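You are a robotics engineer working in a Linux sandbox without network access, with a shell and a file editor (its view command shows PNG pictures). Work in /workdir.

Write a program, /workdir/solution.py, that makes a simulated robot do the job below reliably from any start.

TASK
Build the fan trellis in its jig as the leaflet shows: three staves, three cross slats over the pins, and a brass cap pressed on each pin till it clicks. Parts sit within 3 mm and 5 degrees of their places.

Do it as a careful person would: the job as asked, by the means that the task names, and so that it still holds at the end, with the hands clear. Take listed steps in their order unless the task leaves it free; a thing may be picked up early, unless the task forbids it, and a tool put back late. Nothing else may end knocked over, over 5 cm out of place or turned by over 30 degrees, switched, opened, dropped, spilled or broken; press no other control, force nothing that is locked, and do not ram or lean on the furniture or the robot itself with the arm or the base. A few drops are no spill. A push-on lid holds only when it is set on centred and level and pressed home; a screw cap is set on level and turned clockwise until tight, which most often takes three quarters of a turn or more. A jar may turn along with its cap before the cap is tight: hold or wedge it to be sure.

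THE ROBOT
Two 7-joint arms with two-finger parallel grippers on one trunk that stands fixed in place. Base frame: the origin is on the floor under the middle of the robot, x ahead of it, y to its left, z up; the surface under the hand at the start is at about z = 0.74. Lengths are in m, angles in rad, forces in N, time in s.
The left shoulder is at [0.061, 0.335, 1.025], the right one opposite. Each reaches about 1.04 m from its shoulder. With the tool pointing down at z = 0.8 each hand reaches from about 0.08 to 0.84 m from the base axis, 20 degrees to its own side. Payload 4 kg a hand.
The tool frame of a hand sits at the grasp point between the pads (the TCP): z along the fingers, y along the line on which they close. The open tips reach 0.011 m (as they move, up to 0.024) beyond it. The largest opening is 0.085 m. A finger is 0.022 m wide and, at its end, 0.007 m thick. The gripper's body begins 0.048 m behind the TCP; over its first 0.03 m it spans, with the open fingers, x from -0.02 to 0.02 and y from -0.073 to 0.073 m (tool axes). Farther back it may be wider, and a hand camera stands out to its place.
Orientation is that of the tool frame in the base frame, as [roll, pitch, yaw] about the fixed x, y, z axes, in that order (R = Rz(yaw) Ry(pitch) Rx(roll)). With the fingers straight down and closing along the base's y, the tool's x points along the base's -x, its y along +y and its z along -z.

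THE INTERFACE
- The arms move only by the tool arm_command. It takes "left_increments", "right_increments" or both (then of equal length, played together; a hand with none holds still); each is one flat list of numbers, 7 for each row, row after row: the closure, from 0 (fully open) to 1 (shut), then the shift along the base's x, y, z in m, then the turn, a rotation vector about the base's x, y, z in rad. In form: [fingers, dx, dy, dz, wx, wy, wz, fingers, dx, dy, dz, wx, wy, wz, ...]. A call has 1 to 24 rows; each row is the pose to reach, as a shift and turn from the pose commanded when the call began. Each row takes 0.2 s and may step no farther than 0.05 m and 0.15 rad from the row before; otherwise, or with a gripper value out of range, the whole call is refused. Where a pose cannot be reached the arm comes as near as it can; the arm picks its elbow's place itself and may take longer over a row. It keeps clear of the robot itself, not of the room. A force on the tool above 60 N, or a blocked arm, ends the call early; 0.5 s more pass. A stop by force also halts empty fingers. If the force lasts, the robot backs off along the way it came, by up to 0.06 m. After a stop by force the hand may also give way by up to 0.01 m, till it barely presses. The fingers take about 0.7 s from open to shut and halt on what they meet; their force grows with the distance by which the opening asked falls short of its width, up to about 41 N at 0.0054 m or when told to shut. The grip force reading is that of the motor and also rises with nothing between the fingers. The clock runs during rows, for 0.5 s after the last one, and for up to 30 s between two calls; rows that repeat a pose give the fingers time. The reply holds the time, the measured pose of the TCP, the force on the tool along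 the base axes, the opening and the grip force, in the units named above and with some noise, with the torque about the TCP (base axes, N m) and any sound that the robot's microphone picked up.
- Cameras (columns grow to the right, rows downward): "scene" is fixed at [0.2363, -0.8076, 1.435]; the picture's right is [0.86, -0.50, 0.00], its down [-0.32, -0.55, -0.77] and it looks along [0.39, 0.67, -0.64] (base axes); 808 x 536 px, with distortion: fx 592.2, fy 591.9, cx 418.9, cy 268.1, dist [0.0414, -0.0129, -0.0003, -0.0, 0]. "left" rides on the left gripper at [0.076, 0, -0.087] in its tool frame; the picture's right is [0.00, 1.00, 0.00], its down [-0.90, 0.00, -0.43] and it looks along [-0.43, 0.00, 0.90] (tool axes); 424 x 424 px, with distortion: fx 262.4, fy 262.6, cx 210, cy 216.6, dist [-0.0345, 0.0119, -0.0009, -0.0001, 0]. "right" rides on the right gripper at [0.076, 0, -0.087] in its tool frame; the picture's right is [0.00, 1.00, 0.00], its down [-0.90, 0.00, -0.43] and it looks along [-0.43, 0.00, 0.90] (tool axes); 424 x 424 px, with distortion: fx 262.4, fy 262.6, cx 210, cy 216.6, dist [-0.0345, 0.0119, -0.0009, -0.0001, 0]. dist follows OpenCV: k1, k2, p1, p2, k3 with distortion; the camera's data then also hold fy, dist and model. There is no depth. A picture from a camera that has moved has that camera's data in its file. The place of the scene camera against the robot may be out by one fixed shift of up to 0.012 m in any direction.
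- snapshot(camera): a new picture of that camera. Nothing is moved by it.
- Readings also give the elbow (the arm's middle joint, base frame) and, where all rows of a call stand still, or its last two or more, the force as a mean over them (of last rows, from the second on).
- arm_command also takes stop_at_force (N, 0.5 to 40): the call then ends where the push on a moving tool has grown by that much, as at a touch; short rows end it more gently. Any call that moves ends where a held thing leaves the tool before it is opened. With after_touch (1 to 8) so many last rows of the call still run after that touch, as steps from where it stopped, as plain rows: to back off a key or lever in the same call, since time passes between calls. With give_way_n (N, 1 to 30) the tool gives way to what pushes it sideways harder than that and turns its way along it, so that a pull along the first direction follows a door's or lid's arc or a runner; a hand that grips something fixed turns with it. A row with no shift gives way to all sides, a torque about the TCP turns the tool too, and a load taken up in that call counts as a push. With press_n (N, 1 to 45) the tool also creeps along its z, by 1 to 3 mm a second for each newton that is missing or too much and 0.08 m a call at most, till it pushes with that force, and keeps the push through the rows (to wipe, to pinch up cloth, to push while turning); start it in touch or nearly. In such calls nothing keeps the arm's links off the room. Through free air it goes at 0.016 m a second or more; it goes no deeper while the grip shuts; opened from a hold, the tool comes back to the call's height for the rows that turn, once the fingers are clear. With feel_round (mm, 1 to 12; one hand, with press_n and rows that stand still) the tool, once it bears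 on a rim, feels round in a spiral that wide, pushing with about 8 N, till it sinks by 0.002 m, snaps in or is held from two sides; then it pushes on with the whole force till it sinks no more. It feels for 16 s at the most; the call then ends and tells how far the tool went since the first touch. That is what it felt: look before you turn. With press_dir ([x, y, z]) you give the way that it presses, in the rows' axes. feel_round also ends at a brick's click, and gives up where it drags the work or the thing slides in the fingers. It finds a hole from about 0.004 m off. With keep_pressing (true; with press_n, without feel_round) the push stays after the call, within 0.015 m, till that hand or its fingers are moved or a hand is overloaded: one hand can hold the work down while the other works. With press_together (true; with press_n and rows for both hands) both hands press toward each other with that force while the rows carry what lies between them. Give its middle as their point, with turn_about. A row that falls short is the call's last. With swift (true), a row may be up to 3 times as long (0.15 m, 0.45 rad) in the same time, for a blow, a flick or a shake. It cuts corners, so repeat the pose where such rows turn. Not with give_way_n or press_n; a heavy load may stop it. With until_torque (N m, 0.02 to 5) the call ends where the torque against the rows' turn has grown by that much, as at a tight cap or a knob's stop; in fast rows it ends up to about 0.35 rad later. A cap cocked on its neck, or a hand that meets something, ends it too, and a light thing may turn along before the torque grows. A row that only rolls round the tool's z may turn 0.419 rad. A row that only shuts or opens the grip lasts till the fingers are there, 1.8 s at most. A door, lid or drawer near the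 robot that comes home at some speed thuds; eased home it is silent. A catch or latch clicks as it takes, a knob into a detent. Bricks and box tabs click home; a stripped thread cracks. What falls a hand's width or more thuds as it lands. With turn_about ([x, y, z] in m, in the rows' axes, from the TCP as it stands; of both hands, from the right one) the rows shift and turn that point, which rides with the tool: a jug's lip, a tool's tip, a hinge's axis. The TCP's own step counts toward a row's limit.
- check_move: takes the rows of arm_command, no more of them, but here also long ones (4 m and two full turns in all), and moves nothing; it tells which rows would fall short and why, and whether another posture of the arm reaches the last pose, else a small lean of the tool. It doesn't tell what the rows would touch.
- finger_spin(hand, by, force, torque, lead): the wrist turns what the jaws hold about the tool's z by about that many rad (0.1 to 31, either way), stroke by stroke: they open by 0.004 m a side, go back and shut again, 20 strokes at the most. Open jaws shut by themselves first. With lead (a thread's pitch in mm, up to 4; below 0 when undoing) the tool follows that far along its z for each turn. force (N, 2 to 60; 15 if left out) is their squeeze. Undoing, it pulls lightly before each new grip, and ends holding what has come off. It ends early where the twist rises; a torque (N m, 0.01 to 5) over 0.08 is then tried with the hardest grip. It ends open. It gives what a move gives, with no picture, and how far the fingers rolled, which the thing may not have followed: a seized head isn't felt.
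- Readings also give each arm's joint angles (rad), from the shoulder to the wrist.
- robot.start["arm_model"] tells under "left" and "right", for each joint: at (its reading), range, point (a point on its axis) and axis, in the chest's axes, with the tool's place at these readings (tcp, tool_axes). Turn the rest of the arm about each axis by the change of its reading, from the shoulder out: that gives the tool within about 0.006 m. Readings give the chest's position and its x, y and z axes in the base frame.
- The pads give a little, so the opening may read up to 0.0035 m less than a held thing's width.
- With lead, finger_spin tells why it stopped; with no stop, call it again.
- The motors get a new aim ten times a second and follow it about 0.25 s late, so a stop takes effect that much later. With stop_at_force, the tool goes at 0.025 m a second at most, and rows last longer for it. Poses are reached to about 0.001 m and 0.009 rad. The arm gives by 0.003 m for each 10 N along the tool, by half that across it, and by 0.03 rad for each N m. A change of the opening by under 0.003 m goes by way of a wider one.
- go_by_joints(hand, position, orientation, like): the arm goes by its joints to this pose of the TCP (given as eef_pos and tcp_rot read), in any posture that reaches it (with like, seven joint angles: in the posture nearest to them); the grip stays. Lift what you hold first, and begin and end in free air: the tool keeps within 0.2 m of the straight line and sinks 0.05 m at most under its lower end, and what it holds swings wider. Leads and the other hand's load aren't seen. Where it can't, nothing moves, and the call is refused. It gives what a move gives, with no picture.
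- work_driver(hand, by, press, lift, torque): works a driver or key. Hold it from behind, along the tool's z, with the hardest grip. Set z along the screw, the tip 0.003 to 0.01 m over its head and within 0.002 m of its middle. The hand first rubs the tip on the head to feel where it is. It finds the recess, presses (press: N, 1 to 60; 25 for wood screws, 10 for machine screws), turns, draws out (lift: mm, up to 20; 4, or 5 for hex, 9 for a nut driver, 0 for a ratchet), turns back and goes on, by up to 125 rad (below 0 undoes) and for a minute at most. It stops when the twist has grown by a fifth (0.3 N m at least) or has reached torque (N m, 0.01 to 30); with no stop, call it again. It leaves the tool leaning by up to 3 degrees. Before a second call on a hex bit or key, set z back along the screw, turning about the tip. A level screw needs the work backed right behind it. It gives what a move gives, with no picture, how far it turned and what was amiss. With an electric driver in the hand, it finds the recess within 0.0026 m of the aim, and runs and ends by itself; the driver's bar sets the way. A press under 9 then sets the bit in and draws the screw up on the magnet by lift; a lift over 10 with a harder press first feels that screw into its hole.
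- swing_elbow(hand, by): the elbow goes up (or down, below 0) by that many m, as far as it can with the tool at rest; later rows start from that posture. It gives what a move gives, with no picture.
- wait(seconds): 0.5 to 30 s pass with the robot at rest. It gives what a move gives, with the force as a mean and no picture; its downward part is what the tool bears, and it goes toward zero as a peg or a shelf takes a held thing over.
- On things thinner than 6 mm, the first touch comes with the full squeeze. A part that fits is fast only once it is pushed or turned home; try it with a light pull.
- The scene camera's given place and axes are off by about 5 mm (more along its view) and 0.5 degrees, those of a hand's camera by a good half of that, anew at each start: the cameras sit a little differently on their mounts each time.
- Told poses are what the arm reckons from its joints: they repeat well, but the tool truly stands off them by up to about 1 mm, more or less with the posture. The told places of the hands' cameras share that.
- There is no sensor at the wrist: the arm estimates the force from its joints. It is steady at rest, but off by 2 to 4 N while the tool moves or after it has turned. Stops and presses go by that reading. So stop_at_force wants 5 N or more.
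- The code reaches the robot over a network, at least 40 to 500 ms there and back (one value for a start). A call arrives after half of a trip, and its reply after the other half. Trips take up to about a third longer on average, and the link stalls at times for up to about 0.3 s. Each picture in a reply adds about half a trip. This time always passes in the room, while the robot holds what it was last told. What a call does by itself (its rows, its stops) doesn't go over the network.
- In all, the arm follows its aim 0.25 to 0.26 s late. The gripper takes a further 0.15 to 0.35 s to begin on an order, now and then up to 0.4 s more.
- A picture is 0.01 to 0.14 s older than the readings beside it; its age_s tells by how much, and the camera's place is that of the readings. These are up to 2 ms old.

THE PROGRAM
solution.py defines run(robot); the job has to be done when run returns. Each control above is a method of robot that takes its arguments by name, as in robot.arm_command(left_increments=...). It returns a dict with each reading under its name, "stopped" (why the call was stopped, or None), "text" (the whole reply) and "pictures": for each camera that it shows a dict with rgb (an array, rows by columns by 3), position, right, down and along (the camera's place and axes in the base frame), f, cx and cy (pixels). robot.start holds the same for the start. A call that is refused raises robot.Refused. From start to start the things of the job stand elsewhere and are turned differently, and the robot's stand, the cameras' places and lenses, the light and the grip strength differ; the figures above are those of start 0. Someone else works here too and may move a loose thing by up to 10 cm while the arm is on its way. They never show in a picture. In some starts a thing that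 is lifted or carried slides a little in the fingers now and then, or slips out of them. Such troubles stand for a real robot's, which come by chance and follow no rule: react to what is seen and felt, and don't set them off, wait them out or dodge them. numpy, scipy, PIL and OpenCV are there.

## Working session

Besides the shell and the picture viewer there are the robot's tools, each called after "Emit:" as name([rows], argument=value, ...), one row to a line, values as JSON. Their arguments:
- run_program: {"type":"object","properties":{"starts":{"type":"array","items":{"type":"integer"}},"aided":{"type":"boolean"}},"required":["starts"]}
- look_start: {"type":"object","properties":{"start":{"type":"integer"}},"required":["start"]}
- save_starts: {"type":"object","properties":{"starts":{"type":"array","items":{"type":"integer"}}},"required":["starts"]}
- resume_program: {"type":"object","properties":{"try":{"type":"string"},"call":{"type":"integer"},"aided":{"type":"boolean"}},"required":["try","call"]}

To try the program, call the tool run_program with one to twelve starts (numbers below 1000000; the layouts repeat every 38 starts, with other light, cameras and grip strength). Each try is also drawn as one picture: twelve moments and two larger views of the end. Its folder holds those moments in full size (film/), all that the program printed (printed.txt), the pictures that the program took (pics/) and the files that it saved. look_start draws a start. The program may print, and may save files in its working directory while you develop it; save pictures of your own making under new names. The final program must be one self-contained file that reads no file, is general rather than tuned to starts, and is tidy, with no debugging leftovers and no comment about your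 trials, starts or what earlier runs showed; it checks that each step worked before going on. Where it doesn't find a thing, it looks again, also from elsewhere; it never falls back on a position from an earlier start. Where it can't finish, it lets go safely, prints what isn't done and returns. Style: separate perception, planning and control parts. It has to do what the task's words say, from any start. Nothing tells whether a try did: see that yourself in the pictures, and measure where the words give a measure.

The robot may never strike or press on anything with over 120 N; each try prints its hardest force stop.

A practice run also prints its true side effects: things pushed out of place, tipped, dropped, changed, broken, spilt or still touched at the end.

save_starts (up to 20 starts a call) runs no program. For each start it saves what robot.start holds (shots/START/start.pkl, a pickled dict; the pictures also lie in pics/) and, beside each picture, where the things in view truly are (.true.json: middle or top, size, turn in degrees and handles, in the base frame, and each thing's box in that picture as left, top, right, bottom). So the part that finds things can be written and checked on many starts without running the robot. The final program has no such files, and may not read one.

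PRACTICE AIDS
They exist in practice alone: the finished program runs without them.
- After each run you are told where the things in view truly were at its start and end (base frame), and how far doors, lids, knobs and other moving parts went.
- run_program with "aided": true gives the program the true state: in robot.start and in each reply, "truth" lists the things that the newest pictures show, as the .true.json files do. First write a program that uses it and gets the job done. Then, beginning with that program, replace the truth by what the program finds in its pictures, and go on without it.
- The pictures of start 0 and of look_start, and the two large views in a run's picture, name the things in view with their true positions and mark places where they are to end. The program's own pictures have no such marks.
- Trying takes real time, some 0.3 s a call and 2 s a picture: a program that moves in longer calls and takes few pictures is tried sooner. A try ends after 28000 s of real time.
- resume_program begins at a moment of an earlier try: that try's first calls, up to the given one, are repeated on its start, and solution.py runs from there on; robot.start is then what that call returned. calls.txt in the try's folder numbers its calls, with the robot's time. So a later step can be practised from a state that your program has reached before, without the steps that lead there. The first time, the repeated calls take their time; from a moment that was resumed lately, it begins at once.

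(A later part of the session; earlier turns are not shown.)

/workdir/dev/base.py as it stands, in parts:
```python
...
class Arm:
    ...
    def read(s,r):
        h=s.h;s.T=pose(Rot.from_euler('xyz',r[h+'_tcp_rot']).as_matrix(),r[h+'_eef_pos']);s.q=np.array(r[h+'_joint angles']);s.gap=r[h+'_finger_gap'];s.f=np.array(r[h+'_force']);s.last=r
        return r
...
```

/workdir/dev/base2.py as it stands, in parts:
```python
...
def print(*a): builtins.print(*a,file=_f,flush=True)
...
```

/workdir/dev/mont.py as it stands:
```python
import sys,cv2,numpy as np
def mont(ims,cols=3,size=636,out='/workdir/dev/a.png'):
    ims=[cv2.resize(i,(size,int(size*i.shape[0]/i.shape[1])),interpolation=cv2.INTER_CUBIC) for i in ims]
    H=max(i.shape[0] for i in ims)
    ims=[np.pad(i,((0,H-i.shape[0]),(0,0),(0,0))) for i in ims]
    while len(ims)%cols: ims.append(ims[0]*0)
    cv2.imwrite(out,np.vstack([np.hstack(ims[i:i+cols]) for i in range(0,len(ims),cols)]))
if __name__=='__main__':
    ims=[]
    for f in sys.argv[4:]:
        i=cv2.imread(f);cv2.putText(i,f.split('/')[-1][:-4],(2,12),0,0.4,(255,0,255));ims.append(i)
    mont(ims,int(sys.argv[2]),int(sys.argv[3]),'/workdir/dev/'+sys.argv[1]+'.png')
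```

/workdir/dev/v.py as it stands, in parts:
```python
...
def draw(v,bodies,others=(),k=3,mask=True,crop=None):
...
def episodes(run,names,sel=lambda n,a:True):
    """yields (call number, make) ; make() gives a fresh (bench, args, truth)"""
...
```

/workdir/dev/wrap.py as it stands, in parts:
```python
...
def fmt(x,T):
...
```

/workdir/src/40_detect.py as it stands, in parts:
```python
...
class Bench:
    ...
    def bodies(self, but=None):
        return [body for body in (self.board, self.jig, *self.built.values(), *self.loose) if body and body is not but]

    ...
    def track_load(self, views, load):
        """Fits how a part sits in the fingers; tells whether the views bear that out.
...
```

```bash
cd /workdir; cat src/60_arm.py; cat dev/t34.py; cat dev/ed.py
```

```text
# ==================================================================================================
# CONTROL
# ==================================================================================================

class Setback(Exception):
    """A step did not work out; the job looks round again and takes it up anew."""


class Arm:
    """One arm with its gripper and camera.

    `aim` is the pose that it was last told to take; `sag` is how far it stands below its readings.
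    """

    ROWS_PER_CALL = 22

    def __init__(self, robot, hand):
        self.robot, self.hand = robot, hand
        chest = frame_of(robot.start["chest axes"], robot.start["chest position"])
        self.chain = Chain(robot.start["arm_model"][hand], chest)
        self.camera = Camera(hand)
        self.opening, self.sag, self.parked, self.clicks = FULL_GAP, 0.0, False, 0
        self.load = self.grasp = self.lie = None
        self._read(robot.start)
        self.aim = self.pose

    def _read(self, reply):
        axes = Rotation.from_euler("xyz", reply[f"{self.hand}_tcp_rot"]).as_matrix()
        self.pose = shift(z=-self.sag) @ frame(axes, reply[f"{self.hand}_eef_pos"])
        self.joints = np.array(reply[f"{self.hand}_joint angles"])
        self.force = np.array(reply[f"{self.hand}_force"])
        self.gap = reply[f"{self.hand}_finger_gap"]
        self.clicks += any(sound in str(reply.get("heard")) for sound in ("snap", "click"))

    @property
    def lag(self):
        """How far the tool is held off its aim; the arm is springy, so this tells of a push."""
        return self.pose[:3, 3] - self.aim[:3, 3]

    def _command(self, control, goal, **arguments):
        try:
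            reply = control(**arguments)
        except self.robot.Refused as refusal:
            raise Setback(f"a move of the {self.hand} arm was refused: {refusal}") from refusal
        self._read(reply)
        self.aim = self.pose if reply["stopped"] else goal
        if reply["stopped"]:
            raise Setback(f"the {self.hand} arm was stopped: {reply['stopped']}")
        if self.load and not self.holds():
            raise Setback(f"the {self.load.shape.name} is no longer in the fingers")

    def holds(self):
        return self.gap > self.grasp.width / 2

    def follow(self, poses, **options):
        closure = float(np.clip(1 - self.opening / FULL_GAP, 0, 1))
        for first in range(0, len(poses), self.ROWS_PER_CALL):
            batch = poses[first:first + self.ROWS_PER_CALL]
            rows = [[closure, *(pose[:3, 3] - self.aim[:3, 3]), *rotvec(pose[:3, :3] @ self.aim[:3, :3].T)]
                    for pose in batch]
            options[f"{self.hand}_increments"] = np.ravel(rows).tolist()
            self._command(self.robot.arm_command, batch[-1], **options)

    def slide(self, goal, step, **options):
        """Goes straight to a pose nearby, by `step` a row, and comes to rest."""
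        self.follow(glide(self.aim, goal, step) + [goal], **options)

    def home_in(self, goal):
        """Goes to a pose in free air nearby, and makes up for what it falls short by."""
        for _ in range(4):
            self.slide(goal, 5 * MM)
            lag = self.lag
            self.aim = shift(z=-lag[2]) @ self.pose
            if norm(lag[:2]) < 0.3 * MM:
                break
        self.aim = shift(z=np.clip(self.lag[2], -1 * MM, 1 * MM)) @ self.aim

    def rise(self, height):
        """Goes up, square to the jaws so that the fingers sweep nothing along."""
        across = self.aim[:3, 1]
        self.slide(shift(*height * unit(UP - across * across[2])) @ self.aim, 10 * MM)

    def set_fingers(self, opening):
        self.opening = opening
        self.follow([self.aim])

    def grip(self, lie, grasp):
        self.set_fingers(0)
        trace("grip", self.gap / MM, self.lag / MM)
        if not -4 * MM < self.gap - grasp.width < lie.excess:
            self.set_fingers(grasp.opening)
            raise Setback(f"the fingers did not close on the {lie.shape.name}")
        self.load = Body(lie.shape, inverse(grasp.tool) @ lie.local, hand=self.hand)
        self.lie, self.grasp = lie, grasp

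    def release(self):
        self.load = None
        self.set_fingers(self.grasp.opening)

    def swing_to(self, goal):
        """Goes by the joints to a pose in free air, which also brings the elbow up."""
        joints = self.chain.posture(goal)
        if joints is None:
            raise Setback(f"the {self.hand} arm has no posture for a pose")
        self._command(self.robot.go_by_joints, goal, hand=self.hand, like=joints.tolist(),
                      position=(goal[:3, 3] + self.sag * UP).tolist(),
                      orientation=Rotation.from_matrix(goal[:3, :3]).as_euler("xyz").tolist())

    def travel(self, goal, room):
        """Goes to a pose over all that lies about."""
        points = hand_points(round(self.gap if self.load else self.opening, 2))
        if self.load:
            points = np.vstack([points, carry(self.load.local, self.load.shape.corners)])

        def go(pose):
            route = plan_route(self.chain, self.joints, self.aim, pose, points, room, 0.025 if self.load else 0.045)
            if route:
                self.follow(route + [pose])
            return bool(route)

        self.parked = False
        if not go(goal):
            hub = at_hub(self.chain, self.aim, straight=True)
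            if not go(hub):
                self.rise(0.06)
                self.slide(hub, 0.03)
            with suppress(Setback):
                self.swing_to(hub)
            if not go(goal):
                self.swing_to(at_hub(self.chain, goal, straight=True))
                if not go(goal):
                    raise Setback(f"the {self.hand} arm finds no way to its goal")
        for _ in range(2):
            miss = offset(goal, self.pose)
            if norm(miss[:3]) < 3 * MM and norm(miss[3:]) < 1.5 * DEG:
                return
            trace("SHORT", miss / slack(1, 1))
            self.aim = self.pose
            if norm(miss[:3]) < 15 * MM:
                self.slide(goal, 5 * MM)
        self.aim = self.pose
        raise Setback(f"the {self.hand} arm fell short of its goal")

    def look(self):
        view = View(self.robot.snapshot(camera=self.hand)["pictures"][self.hand], self.camera, self.gap, self.sag)
        self.aim = view.told
        return view


# replay track_load: true slide in tool frame, and the error after the fit
exec(open('/workdir/dev/v.py').read())
from multiprocessing import Pool
def one(r):
    global trace
    out=[]
    for n,make in episodes(r,'track_load'):
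        B,(V,load),T=make();last=[];k=load.shape.name.split()[0];m=[0,0,{PINNED:.009,NOTCHED:.0025}.get(load.shape,0)]
        def err(v):
            c=[t for t in v.truth if k in t['name']]
            if not c:return np.zeros(3),0
            p=carry(v.told@load.local,m);t=min(c,key=lambda t:norm(p-t['centre']));return (t['centre']-p)@v.told[:3,:3]/MM,t['tilt']
        e0=[err(v) for v in V]
        def trace(*a):last[:]=a
        ok=B.track_load(V,load);e,t=err(V[-1]);tl=np.arccos(np.clip((V[-1].told@load.local)[2,2],-1,1))/DEG
        out.append((r[:3]+r[9:].rjust(4),n,k,e0[0],e0[1],'=>',ok,last[1],e,tl))
    return out
if __name__=='__main__':
    R=sum(Pool(2).map(one,runs(sys.argv[1]),1),[]);print(len(R))
    for x in R:
        if not x[6] or norm(x[4][0])>4 or norm(x[8])>3 or abs(x[9]-x[4][1])>3:print(fmt(x,[]))
    for k in ('cap','short','medium','long','pinned','notched'):
        Q=[x for x in R if x[2]==k];print(k,len(Q),np.percentile([x[7] for x in Q],(0,3,10,50)),np.percentile([norm(x[8]) for x in Q],(50,90,97)))
class F:
    def __init__(s,k):
        import glob;s.p=glob.glob(f'/workdir/src/{k}*')[0];s.s=open(s.p).read()
    def __enter__(s):return s
    def __exit__(s,t,*a):
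        if t is None:open(s.p,'w').write(s.s)
    def r(s,a,b):
        assert s.s.count(a)==1,(s.s.count(a),a);s.s=s.s.replace(a,b)
    def span(s,a,b,new):
        assert s.s.count(a)==1,(s.s.count(a),a);i=s.s.index(a);j=s.s.index(b,i+1) if b else len(s.s);s.s=s.s[:i]+new+s.s[j:]
```

```bash
cd /workdir; cat src/30_fit.py
```

```text
# ==================================================================================================
# PERCEPTION
# ==================================================================================================

RED, GOLD, LIGHT, GREY = range(4)

# How the four colour channels fall across the outline of each material, from inside to outside,
# and how much a change in either direction counts besides.
EDGE_FALL = np.array([[0, 0, -0.15, -0.25, 0, 0, 0, 0],
                      [0, -0.5, 0, 0.3, 0, 0, 0, 0],
                      [-1.6, 0, 0, 0, 0, 0, 0, 0],
                      [1.3, 0, 0, 0, 0.3, 0, 0.05, 0.2],
                      [0, 0.7, 0.3, 0, 1, 0, 0, 0],
                      [0, 0.35, 0, 0, 0, 0.05, 0, 0.2],
                      [0, 0, -0.15, -0.25, 0, 0, 0, 0],
                      [0, 0, 0, 0, 0, 0, 0.5, 0]], np.float32)
FAINTEST_EDGE = 0.03


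class Camera:
    """A hand camera: its seat in the tool frame, and how the table and the board look in it."""

    def __init__(self, hand):
        self.hand, self.local, self.references = hand, CAMERA_MOUNT, None


class View:
    """One picture of a hand camera, in colour channels that depend little on the light."""

    def __init__(self, picture, camera, gap, sag=0.0):
        self.camera, self.gap = camera, round(gap, 4)
        told = frame_of([picture["right"], picture["down"], picture["along"]], picture["position"])
        self.told = self.local = shift(z=-sag) @ told @ inverse(CAMERA_MOUNT)
        self.focal = np.array([picture["f"], picture.get("fy", picture["f"])])
        self.centre = np.array([picture["cx"], picture["cy"]])
        self.distortion = picture.get("dist", np.zeros(5))
        rgb = cv2.GaussianBlur(np.asarray(picture["rgb"], np.float32), (0, 0), 0.7)
        r, g, b = cv2.split(np.log(rgb + 12))
        self.colours = cv2.merge([r - g - 0.25 * (g - b), g - b, g, rgb.mean(2) / 128])
        self.size = np.array(r.shape[::-1])
        self._open_area = (None, None)

    @property
    def eye(self):
        return self.local @ self.camera.local

    def pose_of(self, body):
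        return self.local @ body.pose if body.hand else body.pose

    def pixels(self, points):
        """Pixels of points in the camera's frame."""
        flat = points[..., :2] / np.maximum(points[..., 2:], 1e-3)
        x, y = np.clip(flat[..., 0], -1.5, 1.5), np.clip(flat[..., 1], -1.5, 1.5)
        k1, k2, p1, p2, k3 = self.distortion
        r2 = np.minimum(x * x + y * y, 1.6)
        radial = 1 + r2 * (k1 + r2 * (k2 + r2 * k3))
        skew = np.stack([2 * p1 * x * y + p2 * (r2 + 2 * x * x), p1 * (r2 + 2 * y * y) + 2 * p2 * x * y], -1)
        return (flat * radial[..., None] + skew) * self.focal + self.centre

    def project(self, points):
        return self.pixels(carry(inverse(self.eye), points))

    def open_area(self):
        """Mask of the pixels that the gripper leaves free."""
        if self._open_area[0] is not self.camera.local:
            covered = np.zeros(self.size[::-1], np.uint8)
            for index, solid in enumerate(make_gripper(round(self.gap, 3)).solids):
                corners = self.pixels(carry(inverse(self.camera.local), solid.points))
                hull = cv2.convexHull(corners.round().astype(np.int32))
                cv2.fillConvexPoly(covered, hull, 1)
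                cv2.polylines(covered, [hull], True, 1, 2 if index < 2 else 6)
            self._open_area = (self.camera.local, covered == 0)
        return self._open_area[1]

    def inside(self, pixels):
        return np.all((pixels > 4) & (pixels < self.size - 5), axis=-1)

    def shows(self, pixels):
        index = np.clip(pixels, 0, self.size - 1).round().astype(int)
        return self.inside(pixels) & self.open_area()[index[..., 1], index[..., 0]]

    def sample(self, pixels):
        """Colours at a two-dimensional array of pixels."""
        return cv2.remap(self.colours, pixels.astype(np.float32), None, cv2.INTER_LINEAR,
                         borderMode=cv2.BORDER_REPLICATE)


class Outline:
    """The stretches of some bodies' outlines that one view should show."""

    def __init__(self, view, bodies, others):
        self.view, self.bodies = view, bodies
        to_camera = inverse(view.eye)
        columns = zip(*(self._edges(number, to_camera) for number in range(len(bodies))))
        body, local, point, side, span, material, solid, inner, foot = (np.concatenate(c) for c in columns)

        # An edge is of use if nothing hides either side and something else lies behind it.
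        depth = np.tile(norm(point), 2)
        margin = side * (1.6 * point[:, 2:] / view.focal[0])
        rays = unit(np.vstack([point + margin, point - margin]))
        outer = np.arange(len(rays)) < len(point)
        bodies_twice, solids_twice, materials_twice = (np.tile(a, 2) for a in (body, solid, material))
        hidden, alike, backed = np.zeros((3, len(rays)), bool)
        for number, other in enumerate(bodies + [b for b in others if b not in bodies]):
            back = inverse(to_camera @ view.pose_of(other))
            turned = rays @ back[:3, :3].T
            for index, piece in enumerate(other.shape.solids):
                entry = piece.entry(back[:3, 3], turned)
                entry[(bodies_twice == number) & (solids_twice == index)] = np.inf
                hidden |= entry < depth - 2.5 * MM
                alike |= (entry < np.inf) & (materials_twice == piece.material)
                backed |= (entry < np.inf) & (bodies_twice != number)
        # Against the wooden table, pine does not show, and of redwood only the upper edges do.
        on_table = ~backed[outer]
        faint = on_table & ((material == PINE) | (material == REDWOOD) & foot)
        keep = ~hidden[outer] & ~hidden[~outer] & np.where(inner, on_table, ~alike[outer] & ~faint)

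        self.body, self.local, self.material = body[keep], local[keep], np.where(inner, CREASE, material)[keep]
        pixel = view.pixels(point[keep])
        along = view.pixels(point[keep] + span[keep]) - pixel
        across = unit(along[:, ::-1] * (1, -1))
        outward = view.pixels(point[keep] + margin[keep]) - pixel
        self.normal = across * np.sign(np.sum(across * outward, 1))[:, None]
        self.length = np.minimum(norm(along), 4.0)
        self.edge = self.strength = None

    def _edges(self, number, to_camera):
        """A body's samples in the picture: on its silhouette, and on a stave's inner edges."""
        body = self.bodies[number]
        shape, pose = body.shape, to_camera @ self.view.pose_of(body)
        sight = shape.samples - inverse(pose)[:3, 3]
        facing_a, facing_b = (np.sum(sight * faces, 1) < 0 for faces in (shape.faces_a, shape.faces_b))
        inner = facing_a & facing_b & (shape.materials == REDWOOD)
        index = np.flatnonzero((facing_a != facing_b) | inner)
        pixel = self.view.pixels(carry(pose, shape.samples[index]))
        index = index[self.view.inside(pixel) if shape.name == "gripper" else self.view.shows(pixel)]
        side = unit(np.cross(shape.spans[index], sight[index]))
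        side *= np.sign(np.sum(side * shape.outward[index], 1))[:, None]
        foot = shape.outward[index] @ self.view.pose_of(body)[2, :3] < -0.5
        return (np.full(len(index), number), shape.samples[index], carry(pose, shape.samples[index]),
                side @ pose[:3, :3].T, shape.spans[index] @ pose[:3, :3].T,
                shape.materials[index], shape.owners[index], inner[index], foot)

    def points(self):
        poses = np.array([self.view.pose_of(body) for body in self.bodies])[self.body]
        return np.einsum("nij,nj->ni", poses[:, :3, :3], self.local) + poses[:, :3, 3]

    def _fall(self, change):
        return np.einsum("nkc,nc->nk", np.dstack([change, np.abs(change)]), EDGE_FALL[self.material])

    def contrast(self, shifts):
        """How well the picture bears the outline out, for each of some shifts of it."""
        pixels, normal = self.view.project(self.points()[:, None] + shifts), self.normal[:, None]
        fall = self._fall(self.view.sample(pixels - normal) - self.view.sample(pixels + normal))
        return self.length @ ((np.clip(fall / (4 * FAINTEST_EDGE), 0, 1) - 0.4) * self.view.shows(pixels))

    def search(self, reach):
        """Finds the picture's edge across each sample, at most `reach` pixels away."""
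        pixel = self.view.project(self.points())
        across = steps(reach + 2, 1)
        colours = self.view.sample(pixel[:, None] + across[:, None] * self.normal[:, None])
        fall = self._fall(colours[:, :-2] - colours[:, 2:])
        middle = fall[:, 1:-1]
        peaks = np.where((middle >= fall[:, :-2]) & (middle > fall[:, 2:]) & (middle > FAINTEST_EDGE), middle, 0)
        best = np.argmax(peaks * np.exp(-0.7 * (across[2:-2] / reach) ** 2), 1)
        rows = np.arange(len(best))
        before, at, after = (fall[rows, best + k] for k in range(3))
        fraction = np.clip((before - after) / np.minimum(2 * (before - 2 * at + after), -1e-9), -0.5, 0.5)
        self.edge = pixel + (across[2:-2][best] + fraction)[:, None] * self.normal
        self.strength = np.minimum(peaks[rows, best] / (3 * FAINTEST_EDGE), 1)

    def misfit(self):
        """Points, their pixel distance outside the edges found, and its gradient in space."""
        points, eye = self.points(), self.view.eye
        seen = carry(inverse(eye), points)
        miss = np.sum((self.view.pixels(seen) - self.edge) * self.normal, 1)
        sideways = self.normal * self.view.focal / seen[:, 2:]
        gradient = np.c_[sideways, -np.sum(sideways * seen[:, :2], 1) / seen[:, 2]]
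        return points, miss, gradient @ eye[:3, :3].T


def outlines_in(views, bodies, others):
    outlines = (Outline(view, bodies, others) for view in views)
    return [outline for outline in outlines if len(outline.body)]


@dataclass
class Match:
    """For each outline sample of a fit: whose it is, its length in pixels, how well it is borne out."""
    bodies: list
    body: np.ndarray
    material: np.ndarray
    newest: np.ndarray
    local: np.ndarray
    length: np.ndarray
    support: np.ndarray

    def of(self, body):
        return self.body == self.bodies.index(body)

    def seen(self, which=slice(None)):
        return self.length[which].sum()

    def share(self, which=slice(None)):
        return (self.length * self.support)[which].sum() / (self.seen(which) + 5)

    def evidence(self, which=slice(None), par=0.5):
        return (self.length * (self.support - par))[which].sum()


def slack(shifts, turns):
    """How far a pose may be off: mm along and degrees about its own axes."""
    return np.r_[np.broadcast_to(shifts, 3) * MM, np.broadcast_to(turns, 3) * DEG]


TOLD_POSE_SLACK = slack(0.25, 0.07)
BLOOM_SLACK = 0.4
EDGE_NOISE = 1.5


def fit(views, bodies, loose, others=(), reaches=(7, 4, 2, 2)):
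    """Moves the `loose` bodies or cameras until the outlines of `bodies` lie on the views' edges.

    `loose` maps each to its expected pose and its slack. The told tool poses give a little too,
    and each material may look a little wider or narrower than it is. `others` only hide things.
    """
    loose = {**loose, **{view: (view.told, TOLD_POSE_SLACK) for view in views}}
    column = {item: 6 * number for number, item in enumerate(loose)}
    count = 6 * len(loose)
    stiffness = np.concatenate([s for _, s in loose.values()] + [np.full(len(EDGE_FALL), BLOOM_SLACK)]) ** -2.0
    bloom = np.zeros(len(EDGE_FALL))

    def derivatives(outline, points, gradient):
        view, rows = outline.view, np.zeros((len(points), len(stiffness)))
        moment = np.cross(points, gradient)

        def add(item, pose, which, sign):
            if item in column and which.any():
                x, y, z = pose[:3, 3]
                about = moment[which] + gradient[which] @ np.array([[0, -z, y], [z, 0, -x], [-y, x, 0]])
                rows[which, column[item]:column[item] + 6] = sign * np.hstack(
                    [gradient[which] @ pose[:3, :3], about @ pose[:3, :3]])

        for number, body in enumerate(bodies):
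            add(body, view.pose_of(body), outline.body == number, 1)
        for parent in {body.parent for body in bodies} - {None}:
            add(parent, view.pose_of(parent), np.array([b.parent is parent for b in bodies])[outline.body], 1)
        add(view, view.local, np.array([not b.hand for b in bodies])[outline.body], -1)
        add(view.camera, view.eye, outline.body >= 0, -1)
        rows[np.arange(len(points)), count + outline.material] = 1
        return rows

    for reach in reaches:
        outlines = outlines_in(views, bodies, others)
        for outline in outlines:
            outline.search(reach)
        for tolerance in (reach / 2, reach / 3):
            drift = np.concatenate([offset(expected, item.local) for item, (expected, _) in loose.items()] + [bloom])
            matrix, pull = np.diag(stiffness), stiffness * drift
            for outline in outlines:
                points, miss, gradient = outline.misfit()
                miss = miss + bloom[outline.material]
                weight = outline.length * outline.strength / (1 + (miss / tolerance) ** 2) / EDGE_NOISE ** 2
                rows = derivatives(outline, points, gradient)
                weighted = rows.T * (weight * (2 / reach) ** 2)
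                matrix += weighted @ rows
                pull += weighted @ miss
            step = -np.linalg.solve(matrix, pull)
            bloom += step[count:]
            for item, start in column.items():
                item.local = nudged(item.local, step[start:start + 6])

    tables = [(np.zeros(0, int), np.zeros(0, int), np.zeros(0, bool), np.zeros((0, 3)), np.zeros(0), np.zeros(0))]
    for o in outlines:
        miss = o.misfit()[1] + bloom[o.material]
        support = o.strength * np.exp(-(miss / 1.2) ** 2)
        tables.append((o.body, o.material, np.full(len(miss), o.view is views[-1]), o.local, o.length, support))
    for view in views:
        view.local = view.told
    return Match(bodies, *(np.concatenate(c) for c in zip(*tables)))
```

```bash
cd /workdir; cat dev/v.py | head -80; cat dev/show.py; sed -n 1,120p src/40_detect.py
```

```text
import os;os.environ['OPENBLAS_NUM_THREADS']='1'
import sys,glob,pickle,time;sys.path.insert(0,'/workdir/dev')
from mont import mont
for _f in sorted(glob.glob('/workdir/src/*.py')): exec(compile(open(_f).read(),_f,'exec'))
np.set_printoptions(precision=2,suppress=True,linewidth=200,legacy="1.25")
def load(r): return pickle.load(open(f'/workdir/runs/{r}/out.pkl','rb'))
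def mk(p,cam):
    v=View(p,cam,p['gap']);v.rgb=p['rgb'];v.p=p;return v
def draw(v,bodies,others=(),k=3,mask=True,crop=None):
    im=cv2.resize(np.ascontiguousarray(v.rgb[...,::-1]),None,fx=k,fy=k,interpolation=cv2.INTER_CUBIC)
    if mask:
        cs,_=cv2.findContours(cv2.resize((~v.open_area()).astype(np.uint8),None,fx=k,fy=k),cv2.RETR_LIST,cv2.CHAIN_APPROX_NONE);cv2.drawContours(im,cs,-1,(255,128,0),1)
    if bodies:
        o=Outline(v,list(bodies),others)
        for u in (v.project(o.points())+.5)*k-.5: cv2.circle(im,tuple(int(round(x)) for x in u),1,(255,0,255),-1)
    if crop is not None:
        u=(v.project(np.array(crop[0]))+.5)*k;im=cv2.getRectSubPix(im,(crop[1]*k,)*2,tuple(float(x) for x in np.clip(u,0,423*k)))
    return im
def tune(P,score,steps=(1.0,0.5,0.3),keys=None):
    for st in steps:
        for k in keys or list(P):
            x0=P[k];f=lambda x:score({**P,k:x})
            xs=[x0-st,x0,x0+st];ys=[f(x) for x in xs]
            for _ in range(4):
                if ys[0]>ys[1] and ys[0]>ys[2]: xs=[xs[0]-st]+xs[:2];ys=[f(xs[0])]+ys[:2]
                elif ys[2]>ys[1]: xs=xs[1:]+[xs[2]+st];ys=ys[1:]+[f(xs[2])]
            d=ys[0]-2*ys[1]+ys[2]
            P[k]=round(float(xs[1]+(np.clip(0.5*(ys[0]-ys[2])/d,-1,1)*st if d<0 else 0)),2)
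        print(st,score(P),P,flush=True)
from wrap import calls
def rundir(s): return sorted(glob.glob(f'/workdir/runs/*_start{s}'))[-1] if isinstance(s,int) else '/workdir/runs/'+s
def allviews(s,cams=None):
    C=calls(rundir(s)+'/calls.pkl');cams=cams or {h:Camera(h) for h in ('left','right')};V=[]
    for n,(name,kw,r) in enumerate(C):
        if name=='snapshot':
            h=kw['camera'];p=r['pictures'][h];p['gap']=last[h+'_finger_gap'];v=mk(p,cams[h]);v.n=n;v.truth=r.get('truth');V.append(v)
        elif isinstance(r,dict): last=r
    return V,C[0][2].get('truth')
def cmp(b,T):
    k=b.shape.name.split()[0];c=[t for t in T if k in t['name']]
    if not c: return f' {k}?'
    t=min(c,key=lambda t:norm(b.place[:2]-t['centre'][:2]));e=norm(b.place[:2]-t['centre'][:2])*1e3
    a=(heading_of(b.pose)/DEG-t['yaw']+180)%360-180
    if k in('short','medium','long','board'):a=a%180-90
    if k=='cap':return f' c{e:.0f}' if e<8 else f' c!{b.place}'
    return f' {k[:2]}{e:.0f}'+(f'/{a:.0f}!' if abs(a)>2 else '')
S6=[40, 42, 45, 46, 55, 58, 59, 60, 64, 68, 72, 74]
def setup(s):
    _,cams,b,j=[d for d in pickle.load(open('/workdir/dev/cal6.pkl','rb')) if d[0]==s][0]
    A,T=allviews(f'006_start{s}')
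    for v in A:v.camera.local=cams[v.camera.hand]
    L=[v for v in A if v.camera.hand=='left'];R=[v for v in A if v.camera.hand=='right']
    return L,R,T,Body(BOARD,b),Body(JIG,j)
def trace(*a):pass
from wrap import fmt
SH={s.name:s for s in (CAP,JIG,BOARD,*STAVES,*SLATS)}
def runs(pat):return [os.path.basename(os.path.dirname(p)) for q in pat.split() for p in sorted(glob.glob(f'/workdir/runs/{q}/eps.pkl'))]
def episodes(run,names,sel=lambda n,a:True):
    """yields (call number, make) ; make() gives a fresh (bench, args, truth)"""
    C=calls(rundir(run)+'/calls.pkl')
    for name,n,st,args in calls(rundir(run)+'/eps.pkl'):
        if name not in names.split() or not sel(n,args):continue
        def make(st=st,args=args):
            B=Bench();cams={};T=[]
            if st['board'] is not None:B.board=Body(BOARD,st['board'])
            if st['jig'] is not None:B.jig=Body(JIG,st['jig'])
            B.built={Slot(SH[s[1]],s[2],s[3]):Body(SH[s[1]],l,B.jig) for s,l in st['built']};B.loose=[Body(SH[s],p) for s,p in st['loose']]
            def up(x):
                if isinstance(x,list):return [up(y) for y in x]
                if not isinstance(x,tuple):return x
                if x[0]=='slot':return Slot(SH[x[1]],x[2],x[3])
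                if x[0]=='body':return B.loose[x[4]] if x[4] is not None else Body(SH[x[1]],x[2],hand=x[3])
                c=cams.setdefault(x[2],Camera(x[2]));c.local,c.references=x[3],x[4];r=C[x[1]][2]
                v=View(r['pictures'][x[2]],c,x[6]);v.told=v.local=x[5];v.n=x[1];v.rgb=r['pictures'][x[2]]['rgb'];v.truth=r.get('truth') or []
                T[:]=v.truth+[t for t in T if t not in v.truth];return v
            return B,up(args),T
        yield n,make
# show.py RUN n n n ... : raw pictures of those calls
exec(open('/workdir/dev/v.py').read())
s=sys.argv[1];V,T=allviews(int(s) if s.isdigit() else s);ns=[int(a) for a in sys.argv[2:]]
ims=[]
for n in ns:
    v=min(V,key=lambda v:abs(v.n-n));im=draw(v,[],k=2,mask=False);cv2.putText(im,f'{v.n} {v.camera.hand}',(5,30),0,1,(0,0,255),2);ims.append(im)
mont(ims,min(3,len(ims)) if len(ims)!=4 else 2,640 if len(ims)<5 else 520)
CAMERA_SLACK = slack((3, 3, 5), 0.3)


def calibrate(views, jig=None):
    """Finds a camera's true seat from the finger pads in its pictures, and from the jig if given."""
    camera = views[0].camera
    pads = Body(make_gripper(views[0].gap), np.eye(4), hand=camera.hand)
    if jig is None:
        loose = {camera: (CAMERA_MOUNT, CAMERA_SLACK * (1, 1, 1, 0.1, 0.1, 1))}
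        return fit(views, [pads], loose, reaches=(24, 14, 8, 4, 2))
    loose = {camera: (CAMERA_MOUNT, CAMERA_SLACK), jig: (jig.local, slack(5, 2))}
    return fit(views, [pads, jig], loose, reaches=(5, 3, 2, 2))


class TopView:
    """Several views laid out on the work surface: rows run along x, columns along y."""

    CORNER = np.array([0.16, -0.76])
    CELL = 2 * MM
    SIZE = (430, 760)

    def __init__(self, views):
        grid = np.dstack([*(np.indices(self.SIZE) * self.CELL + self.CORNER[:, None, None]),
                          np.full(self.SIZE, JIG_Z - 3 * MM)]).astype(np.float32)
        sums, weights = np.zeros((*self.SIZE, 4), np.float32), np.full(self.SIZE, 1e-9, np.float32)
        for camera in dict.fromkeys(view.camera for view in views):
            layers = []
            for view in (v for v in views if v.camera is camera):
                pixels = view.project(grid)
                steep = (view.eye[2, 3] - JIG_Z) / norm(grid - view.eye[:3, 3])
                layers.append((view.sample(pixels), view.shows(pixels) * steep ** 16))
            if camera.references is None:
                camera.references = self._references(np.vstack([c[weight > 0][::7] for c, weight in layers]))
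            for colours, weight in layers:
                sums += self._classes(colours, *camera.references) * weight[..., None]
                weights += weight
        self.known = (weights > 1e-8).astype(np.float32)
        self.green, self.white, self.dark, self.redwood = cv2.split(sums / weights[..., None])

    @staticmethod
    def _references(colours):
        """The colours of the table and of the green board in one camera."""
        low, high = np.percentile(colours[:, RED], (3, 75))
        level = (colours[:, RED] - low) / (high - low)
        return np.median(colours[level > 0.75], 0), np.median(colours[level < 0.25], 0)

    @staticmethod
    def _classes(colours, table, board):
        span = max(table[RED] - board[RED], 0.15)
        redness = (colours[..., RED] - board[RED]) / span
        blue = colours[..., LIGHT] - colours[..., GOLD]
        pale = np.clip((0.65 * min(board[GOLD], table[GOLD]) - colours[..., GOLD]) / 0.05 + 0.5, 0, 1)
        white = pale * np.clip((blue - table[LIGHT] + table[GOLD] + 0.15) / 0.2, 0, 1)
        green = np.clip((0.45 - redness) / 0.2, 0, 1) * (1 - white)
        small, large = (cv2.getStructuringElement(cv2.MORPH_ELLIPSE, (size, size)) for size in (17, 25))
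        dark = np.clip(cv2.morphologyEx(colours[..., LIGHT], cv2.MORPH_BLACKHAT, small) - 0.3, 0, 1) * (redness < 0.9)
        ridge = cv2.morphologyEx(redness, cv2.MORPH_TOPHAT, large)
        redwood = np.clip(np.minimum(redness - 1.1, ridge - 0.15) / 0.35, 0, 1)
        lit = np.clip(colours[..., LIGHT] - table[LIGHT] + 1.6, 0.2, 1)
        return np.dstack([green, white, dark, redwood * lit])

    def best(self, layers, angles, coarse=1):
        """For each cell the best score of some templates over all angles, and the angle that has it.

        A layer is a map and its template: convex polygons, each with its total weight.
        """
        cell = self.CELL * coarse
        radius = int(max(norm(p[:, :2]).max() for _, template in layers for p, _ in template) / cell) + 2
        maps = [cv2.blur(image.astype(np.float32), (2 * coarse - 1,) * 2)[::coarse, ::coarse] for image, _ in layers]
        top, top_angle = np.full(maps[0].shape, -np.inf), np.zeros(maps[0].shape)
        for angle in angles:
            score = 0
            for image, (_, template) in zip(maps, layers):
                kernel = np.zeros((2 * radius + 1,) * 2, np.float32)
                for polygon, weight in template:
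                    corners = (carry(turn(z=angle), polygon)[:, 1::-1] / cell + radius) * 16
                    hull = cv2.convexHull(corners.astype(np.int32))
                    patch = cv2.fillConvexPoly(np.zeros_like(kernel), hull, 1, shift=4)
                    kernel += patch * (weight / patch.sum())
                score = score + cv2.filter2D(image, -1, kernel, borderType=cv2.BORDER_CONSTANT)
            top_angle[score > top] = angle
            top = np.maximum(top, score)
        return top, top_angle

    def peaks(self, layers, angles, coarse=1, apart=(0.1, 0.1)):
        """Yields the score and the pose at z = 0 of the best matches, the best first."""
        top, top_angle = self.best(layers, angles, coarse)
        places = np.dstack(np.indices(top.shape)) * self.CELL * coarse + self.CORNER
        while top.max() > 0:
            index = np.unravel_index(top.argmax(), top.shape)
            pose = shift(*places[index]) @ turn(z=top_angle[index])
            yield top[index], pose
            top[np.all(np.abs((places - places[index]) @ pose[:2, :2]) < apart, -1)] = 0


def showing(views, body, most=3):
    """The views that show most of a body, from nearest."""
    points = carry(body.pose, body.shape.samples[::7])
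    worth = [view.shows(view.project(points)).mean() / norm(view.eye[:3, 3] - body.place) for view in views]
    return [views[i] for i in np.argsort(worth)[::-1][:most] if worth[i] > 0]


def refine(views, body, give, others=(), reaches=(7, 4, 2, 2)):
    return fit(views, [body], {body: (body.local, give)}, others, reaches)


def shove(views, body, shifts, others):
    """Moves a body, with what rides on it, by the one of some shifts that the views bear out best.

    Gives the contrast of its outline there.
    """
    bodies = [body] + [other for other in others if other.parent is body]
    contrast = -norm(shifts)
    for outline in outlines_in(views, bodies, others):
        contrast += outline.contrast(shifts @ outline.view.local[:3, :3].T if body.hand else shifts)
    body.local = shift(*shifts[contrast.argmax()]) @ body.local
    return contrast.max()


def find_board(top, views):
```

```bash
cd /workdir; ls runs | tail -30; time python dev/t34.py '009_* 010_* 011_* 013_* 014_* 018_*' 2>&1 | cut -c1-170 | tail -70
```

```text
013_start53
013_start54
013_start57
014_start58
014_start59
014_start60
014_start61
014_start62
014_start67
014_start69
014_start70
014_start71
014_start73
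014_start75
014_start78
015_start2
016_start2
017_start2
018_start114
018_start115
018_start116
018_start117
018_start118
018_start119
018_start120
018_start121
018_start122
018_start123
018_start124
018_start154
617
010  20 58 notched [0.1 0.3 -0.1] 0 [-0.2 -0.7 0.6] 0 => True 0.77 [1.2 -1.0 -3.6] 1.22
010   3 268 long [2.2 0.5 -10.0] 3 [2.5 0.6 -10.6] 3 => True 0.54 [0.9 0.8 -6.6] 7.50
010   3 280 long [12.7 0.9 -11.1] 5 [12.7 0.2 -11.0] 5 => True 0.72 [12.2 0.1 -5.2] 8.19
010   3 343 long [1.8 0.5 -9.7] 3 [2.9 0.6 -10.1] 3 => True 0.53 [1.5 0.5 -6.7] 7.88
010   3 355 long [12.1 1.0 -10.5] 5 [11.5 0.3 -10.5] 5 => True 0.71 [11.2 0.3 -5.0] 7.41
010   3 408 long [-0.7 0.7 4.5] 4 [-0.5 0.1 5.1] 4 => True 0.74 [0.7 0.0 1.5] 2.25
010   3 419 long [0.5 0.2 -2.1] 7 [0.3 0.4 -1.8] 7 => True 0.78 [3.1 0.4 -0.2] 5.11
010   3 431 long [6.0 0.7 -9.3] 5 [6.3 0.8 -9.8] 5 => True 0.60 [4.4 0.9 -6.6] 2.07
010   4 237 short [-2.9 0.4 9.5] 13 [-3.1 0.1 8.3] 11 => True 0.66 [0.3 0.1 -0.3] 9.25
010   5 104 pinned [0.3 -0.2 6.7] 2 [0.2 -0.1 6.9] 2 => True 0.79 [0.1 -0.1 0.2] 0.57
011  14 55 notched [-0.8 -0.0 4.1] 0 [-1.2 0.5 4.3] 0 => True 0.75 [0.2 0.6 -2.2] 0.95
011   8 558 pinned [0.9 0.5 5.1] 1 [0.2 0.5 5.3] 0 => True 0.82 [1.2 0.6 0.7] 1.29
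011   8 600 short [-1.4 0.4 10.0] 13 [-1.8 -0.1 10.1] 13 => True 0.68 [-3.2 -0.0 3.5] 14.3
013  39 115 pinned [-0.5 0.2 0.0] 0 [-0.6 -0.1 0.2] 0 => True 0.69 [1.0 -0.1 -2.9] 0.62
013  46 757 cap [-0.5 -0.1 -4.9] 0 [-0.1 0.8 -4.8] 0 => True 0.82 [5.3 0.7 -4.2] 0.13
013  52 80 pinned [-3.1 0.1 8.9] 4 [-2.9 0.1 9.2] 4 => True 0.75 [-0.7 0.2 1.3] 4.99
013  57 599 cap [0.5 -1.3 3.9] 1 [0.2 -1.1 4.0] 0 => True 0.78 [-1.1 -0.9 3.8] 0.23
014  59 504 cap [-2.5 -1.2 4.2] 1 [-2.4 -1.7 5.3] 1 => True 0.85 [-2.6 -1.7 2.4] 0.44
014  61 54 notched [0.4 0.5 -0.0] 0 [0.3 -0.3 0.8] 0 => True 0.69 [2.1 -0.3 -3.6] 1.01
014  71 227 medium [-1.0 -1.3 0.4] 0 [-0.9 -0.8 1.2] 0 => True 0.74 [-0.5 -0.8 2.9] 0.57
014  78 117 pinned [-0.9 -0.5 5.6] 2 [-1.6 0.1 5.7] 2 => True 0.85 [-0.6 -0.0 0.1] 2.32
018 154 163 pinned [0.7 -0.2 7.5] 0 [1.2 -0.0 7.6] 1 => True 0.86 [0.9 -0.0 0.9] 1.49
018 154 188 short [-3.5 -0.2 13.1] 20 [-3.5 -0.2 13.1] 19 => True 0.57 [-2.6 -1.0 18.3] 1.71
018 154 199 short [-2.9 -0.9 11.6] 11 [-2.6 -0.4 12.5] 11 => True 0.63 [-2.8 -0.1 12.6] 0.49
018 154 211 short [-1.3 -0.6 7.3] 0 [-1.0 -0.4 7.1] 1 => True 0.75 [-0.5 0.2 3.9] 0.68
cap 276 [0.55 0.62 0.67 0.79] [1.01 1.7  2.18]
short 58 [0.57 0.61 0.64 0.73] [1.23 2.4  7.11]
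medium 54 [0.56 0.63 0.66 0.75] [1.08 2.18 2.88]
long 63 [0.53 0.58 0.65 0.75] [1.51 2.61 8.59]
pinned 111 [0.62 0.69 0.72 0.79] [0.99 1.89 2.49]
notched 55 [0.69 0.74 0.78 0.84] [0.96 1.67 2.96]
real	0m35.059s
user	1m5.776s
sys	0m1.741s
```

```bash
cd /workdir; cat > dev/t35.py <<'E'
# draw track_load episodes: t35.py RUN n...
exec(open('/workdir/dev/v.py').read())
ims=[]
for n,make in episodes(sys.argv[1],'track_load',lambda n,a:str(n) in sys.argv[2:]):
    B,(V,load),T=make()
    def trace(*a):print(n,fmt(a,T))
    B.track_load(V,load)
    for v in V: ims.append(draw(v,[load],B.bodies(),k=2))
mont(ims,2 if len(ims)<5 else 3,640 if len(ims)<5 else 520)
E
python dev/t35.py 018_start154 188 199; dev/lg 018_start154 176 222 150
```

```text
188 load 0.57 458 [-1.2 0.5 -5.8 0.2 1.5 -1.0] <short NONE [537.5 105.9 820.2]>
199 load 0.63 457 [0.3 -0.2 0.4 -0.1 -1.4 0.4] <short e[0.4 -1.2 12.9] t0/11>
[178 356s] accept short slat 0.95 0.94 343 <short e[-0.8 0.3 1.3] t1/0>
[178 356s] plan 2.95 right 1.54 18 0.032 [-16.6 -0.0 16.7]
[180 360s] accept short slat 0.95 0.94 347 <short e[-0.8 0.3 1.1] t1/0>
[182 364s] down [-0.0 0.0 -0.1]
[183 365s] grip 17.9 [-0.1 -0.3 1.0]
[186 371s] track 0.92 0.92 0.94 573 <jig e[-0.0 -0.4 0.5] t0/0>
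[188 373s] track 0.69 0.82 0.89 644 <jig e[-1.5 -0.4 0.4] t0/0>
[188 373s] load 0.57 458 [-1.2 0.5 -5.8 0.2 1.5 -1.0] <short NONE [537.5 105.9 820.2]>
[192 380s] lowered [1.1 1.3 23.0]
[193 383s] WIGGLED [1.7 1.9 22.9]
[194 387s] WIGGLED [2.3 1.9 22.8]
[195 389s] SHORT [-2.8 2.7 0.6 -0.4 0.2 -0.7]
[197 390s] track 0.93 0.93 0.96 481 <jig e[-0.4 -1.0 0.2] t0/0>
[199 392s] track 0.90 0.87 0.89 669 <jig e[-0.5 -1.1 0.4] t0/0>
[199 392s] load 0.63 457 [0.3 -0.2 0.4 -0.1 -1.4 0.4] <short e[0.4 -1.2 12.9] t0/11>
[205 401s] lowered [0.2 0.7 7.4]
[206 405s] WIGGLED [0.4 0.8 7.4]
[207 408s] WIGGLED [0.5 0.8 7.4]
[209 411s] track 0.92 0.92 0.95 545 <jig e[-0.4 -0.9 0.7] t0/0>
[211 413s] track 0.89 0.86 0.89 699 <jig e[-0.4 -1.0 0.6] t0/0>
[211 413s] load 0.75 451 [-0.4 -0.4 3.4 -0.1 -0.6 0.4] <short e[-0.1 -0.7 3.9] t1/1>
[216 421s] lowered [0.4 0.6 3.7]
[217 424s] WIGGLED [0.6 0.6 3.6]
[218 428s] WIGGLED [1.1 0.4 3.4]
[218 428s] SAY short slat: the part does not go in
[220 435s] set down [0.1 0.2 2.7]
```

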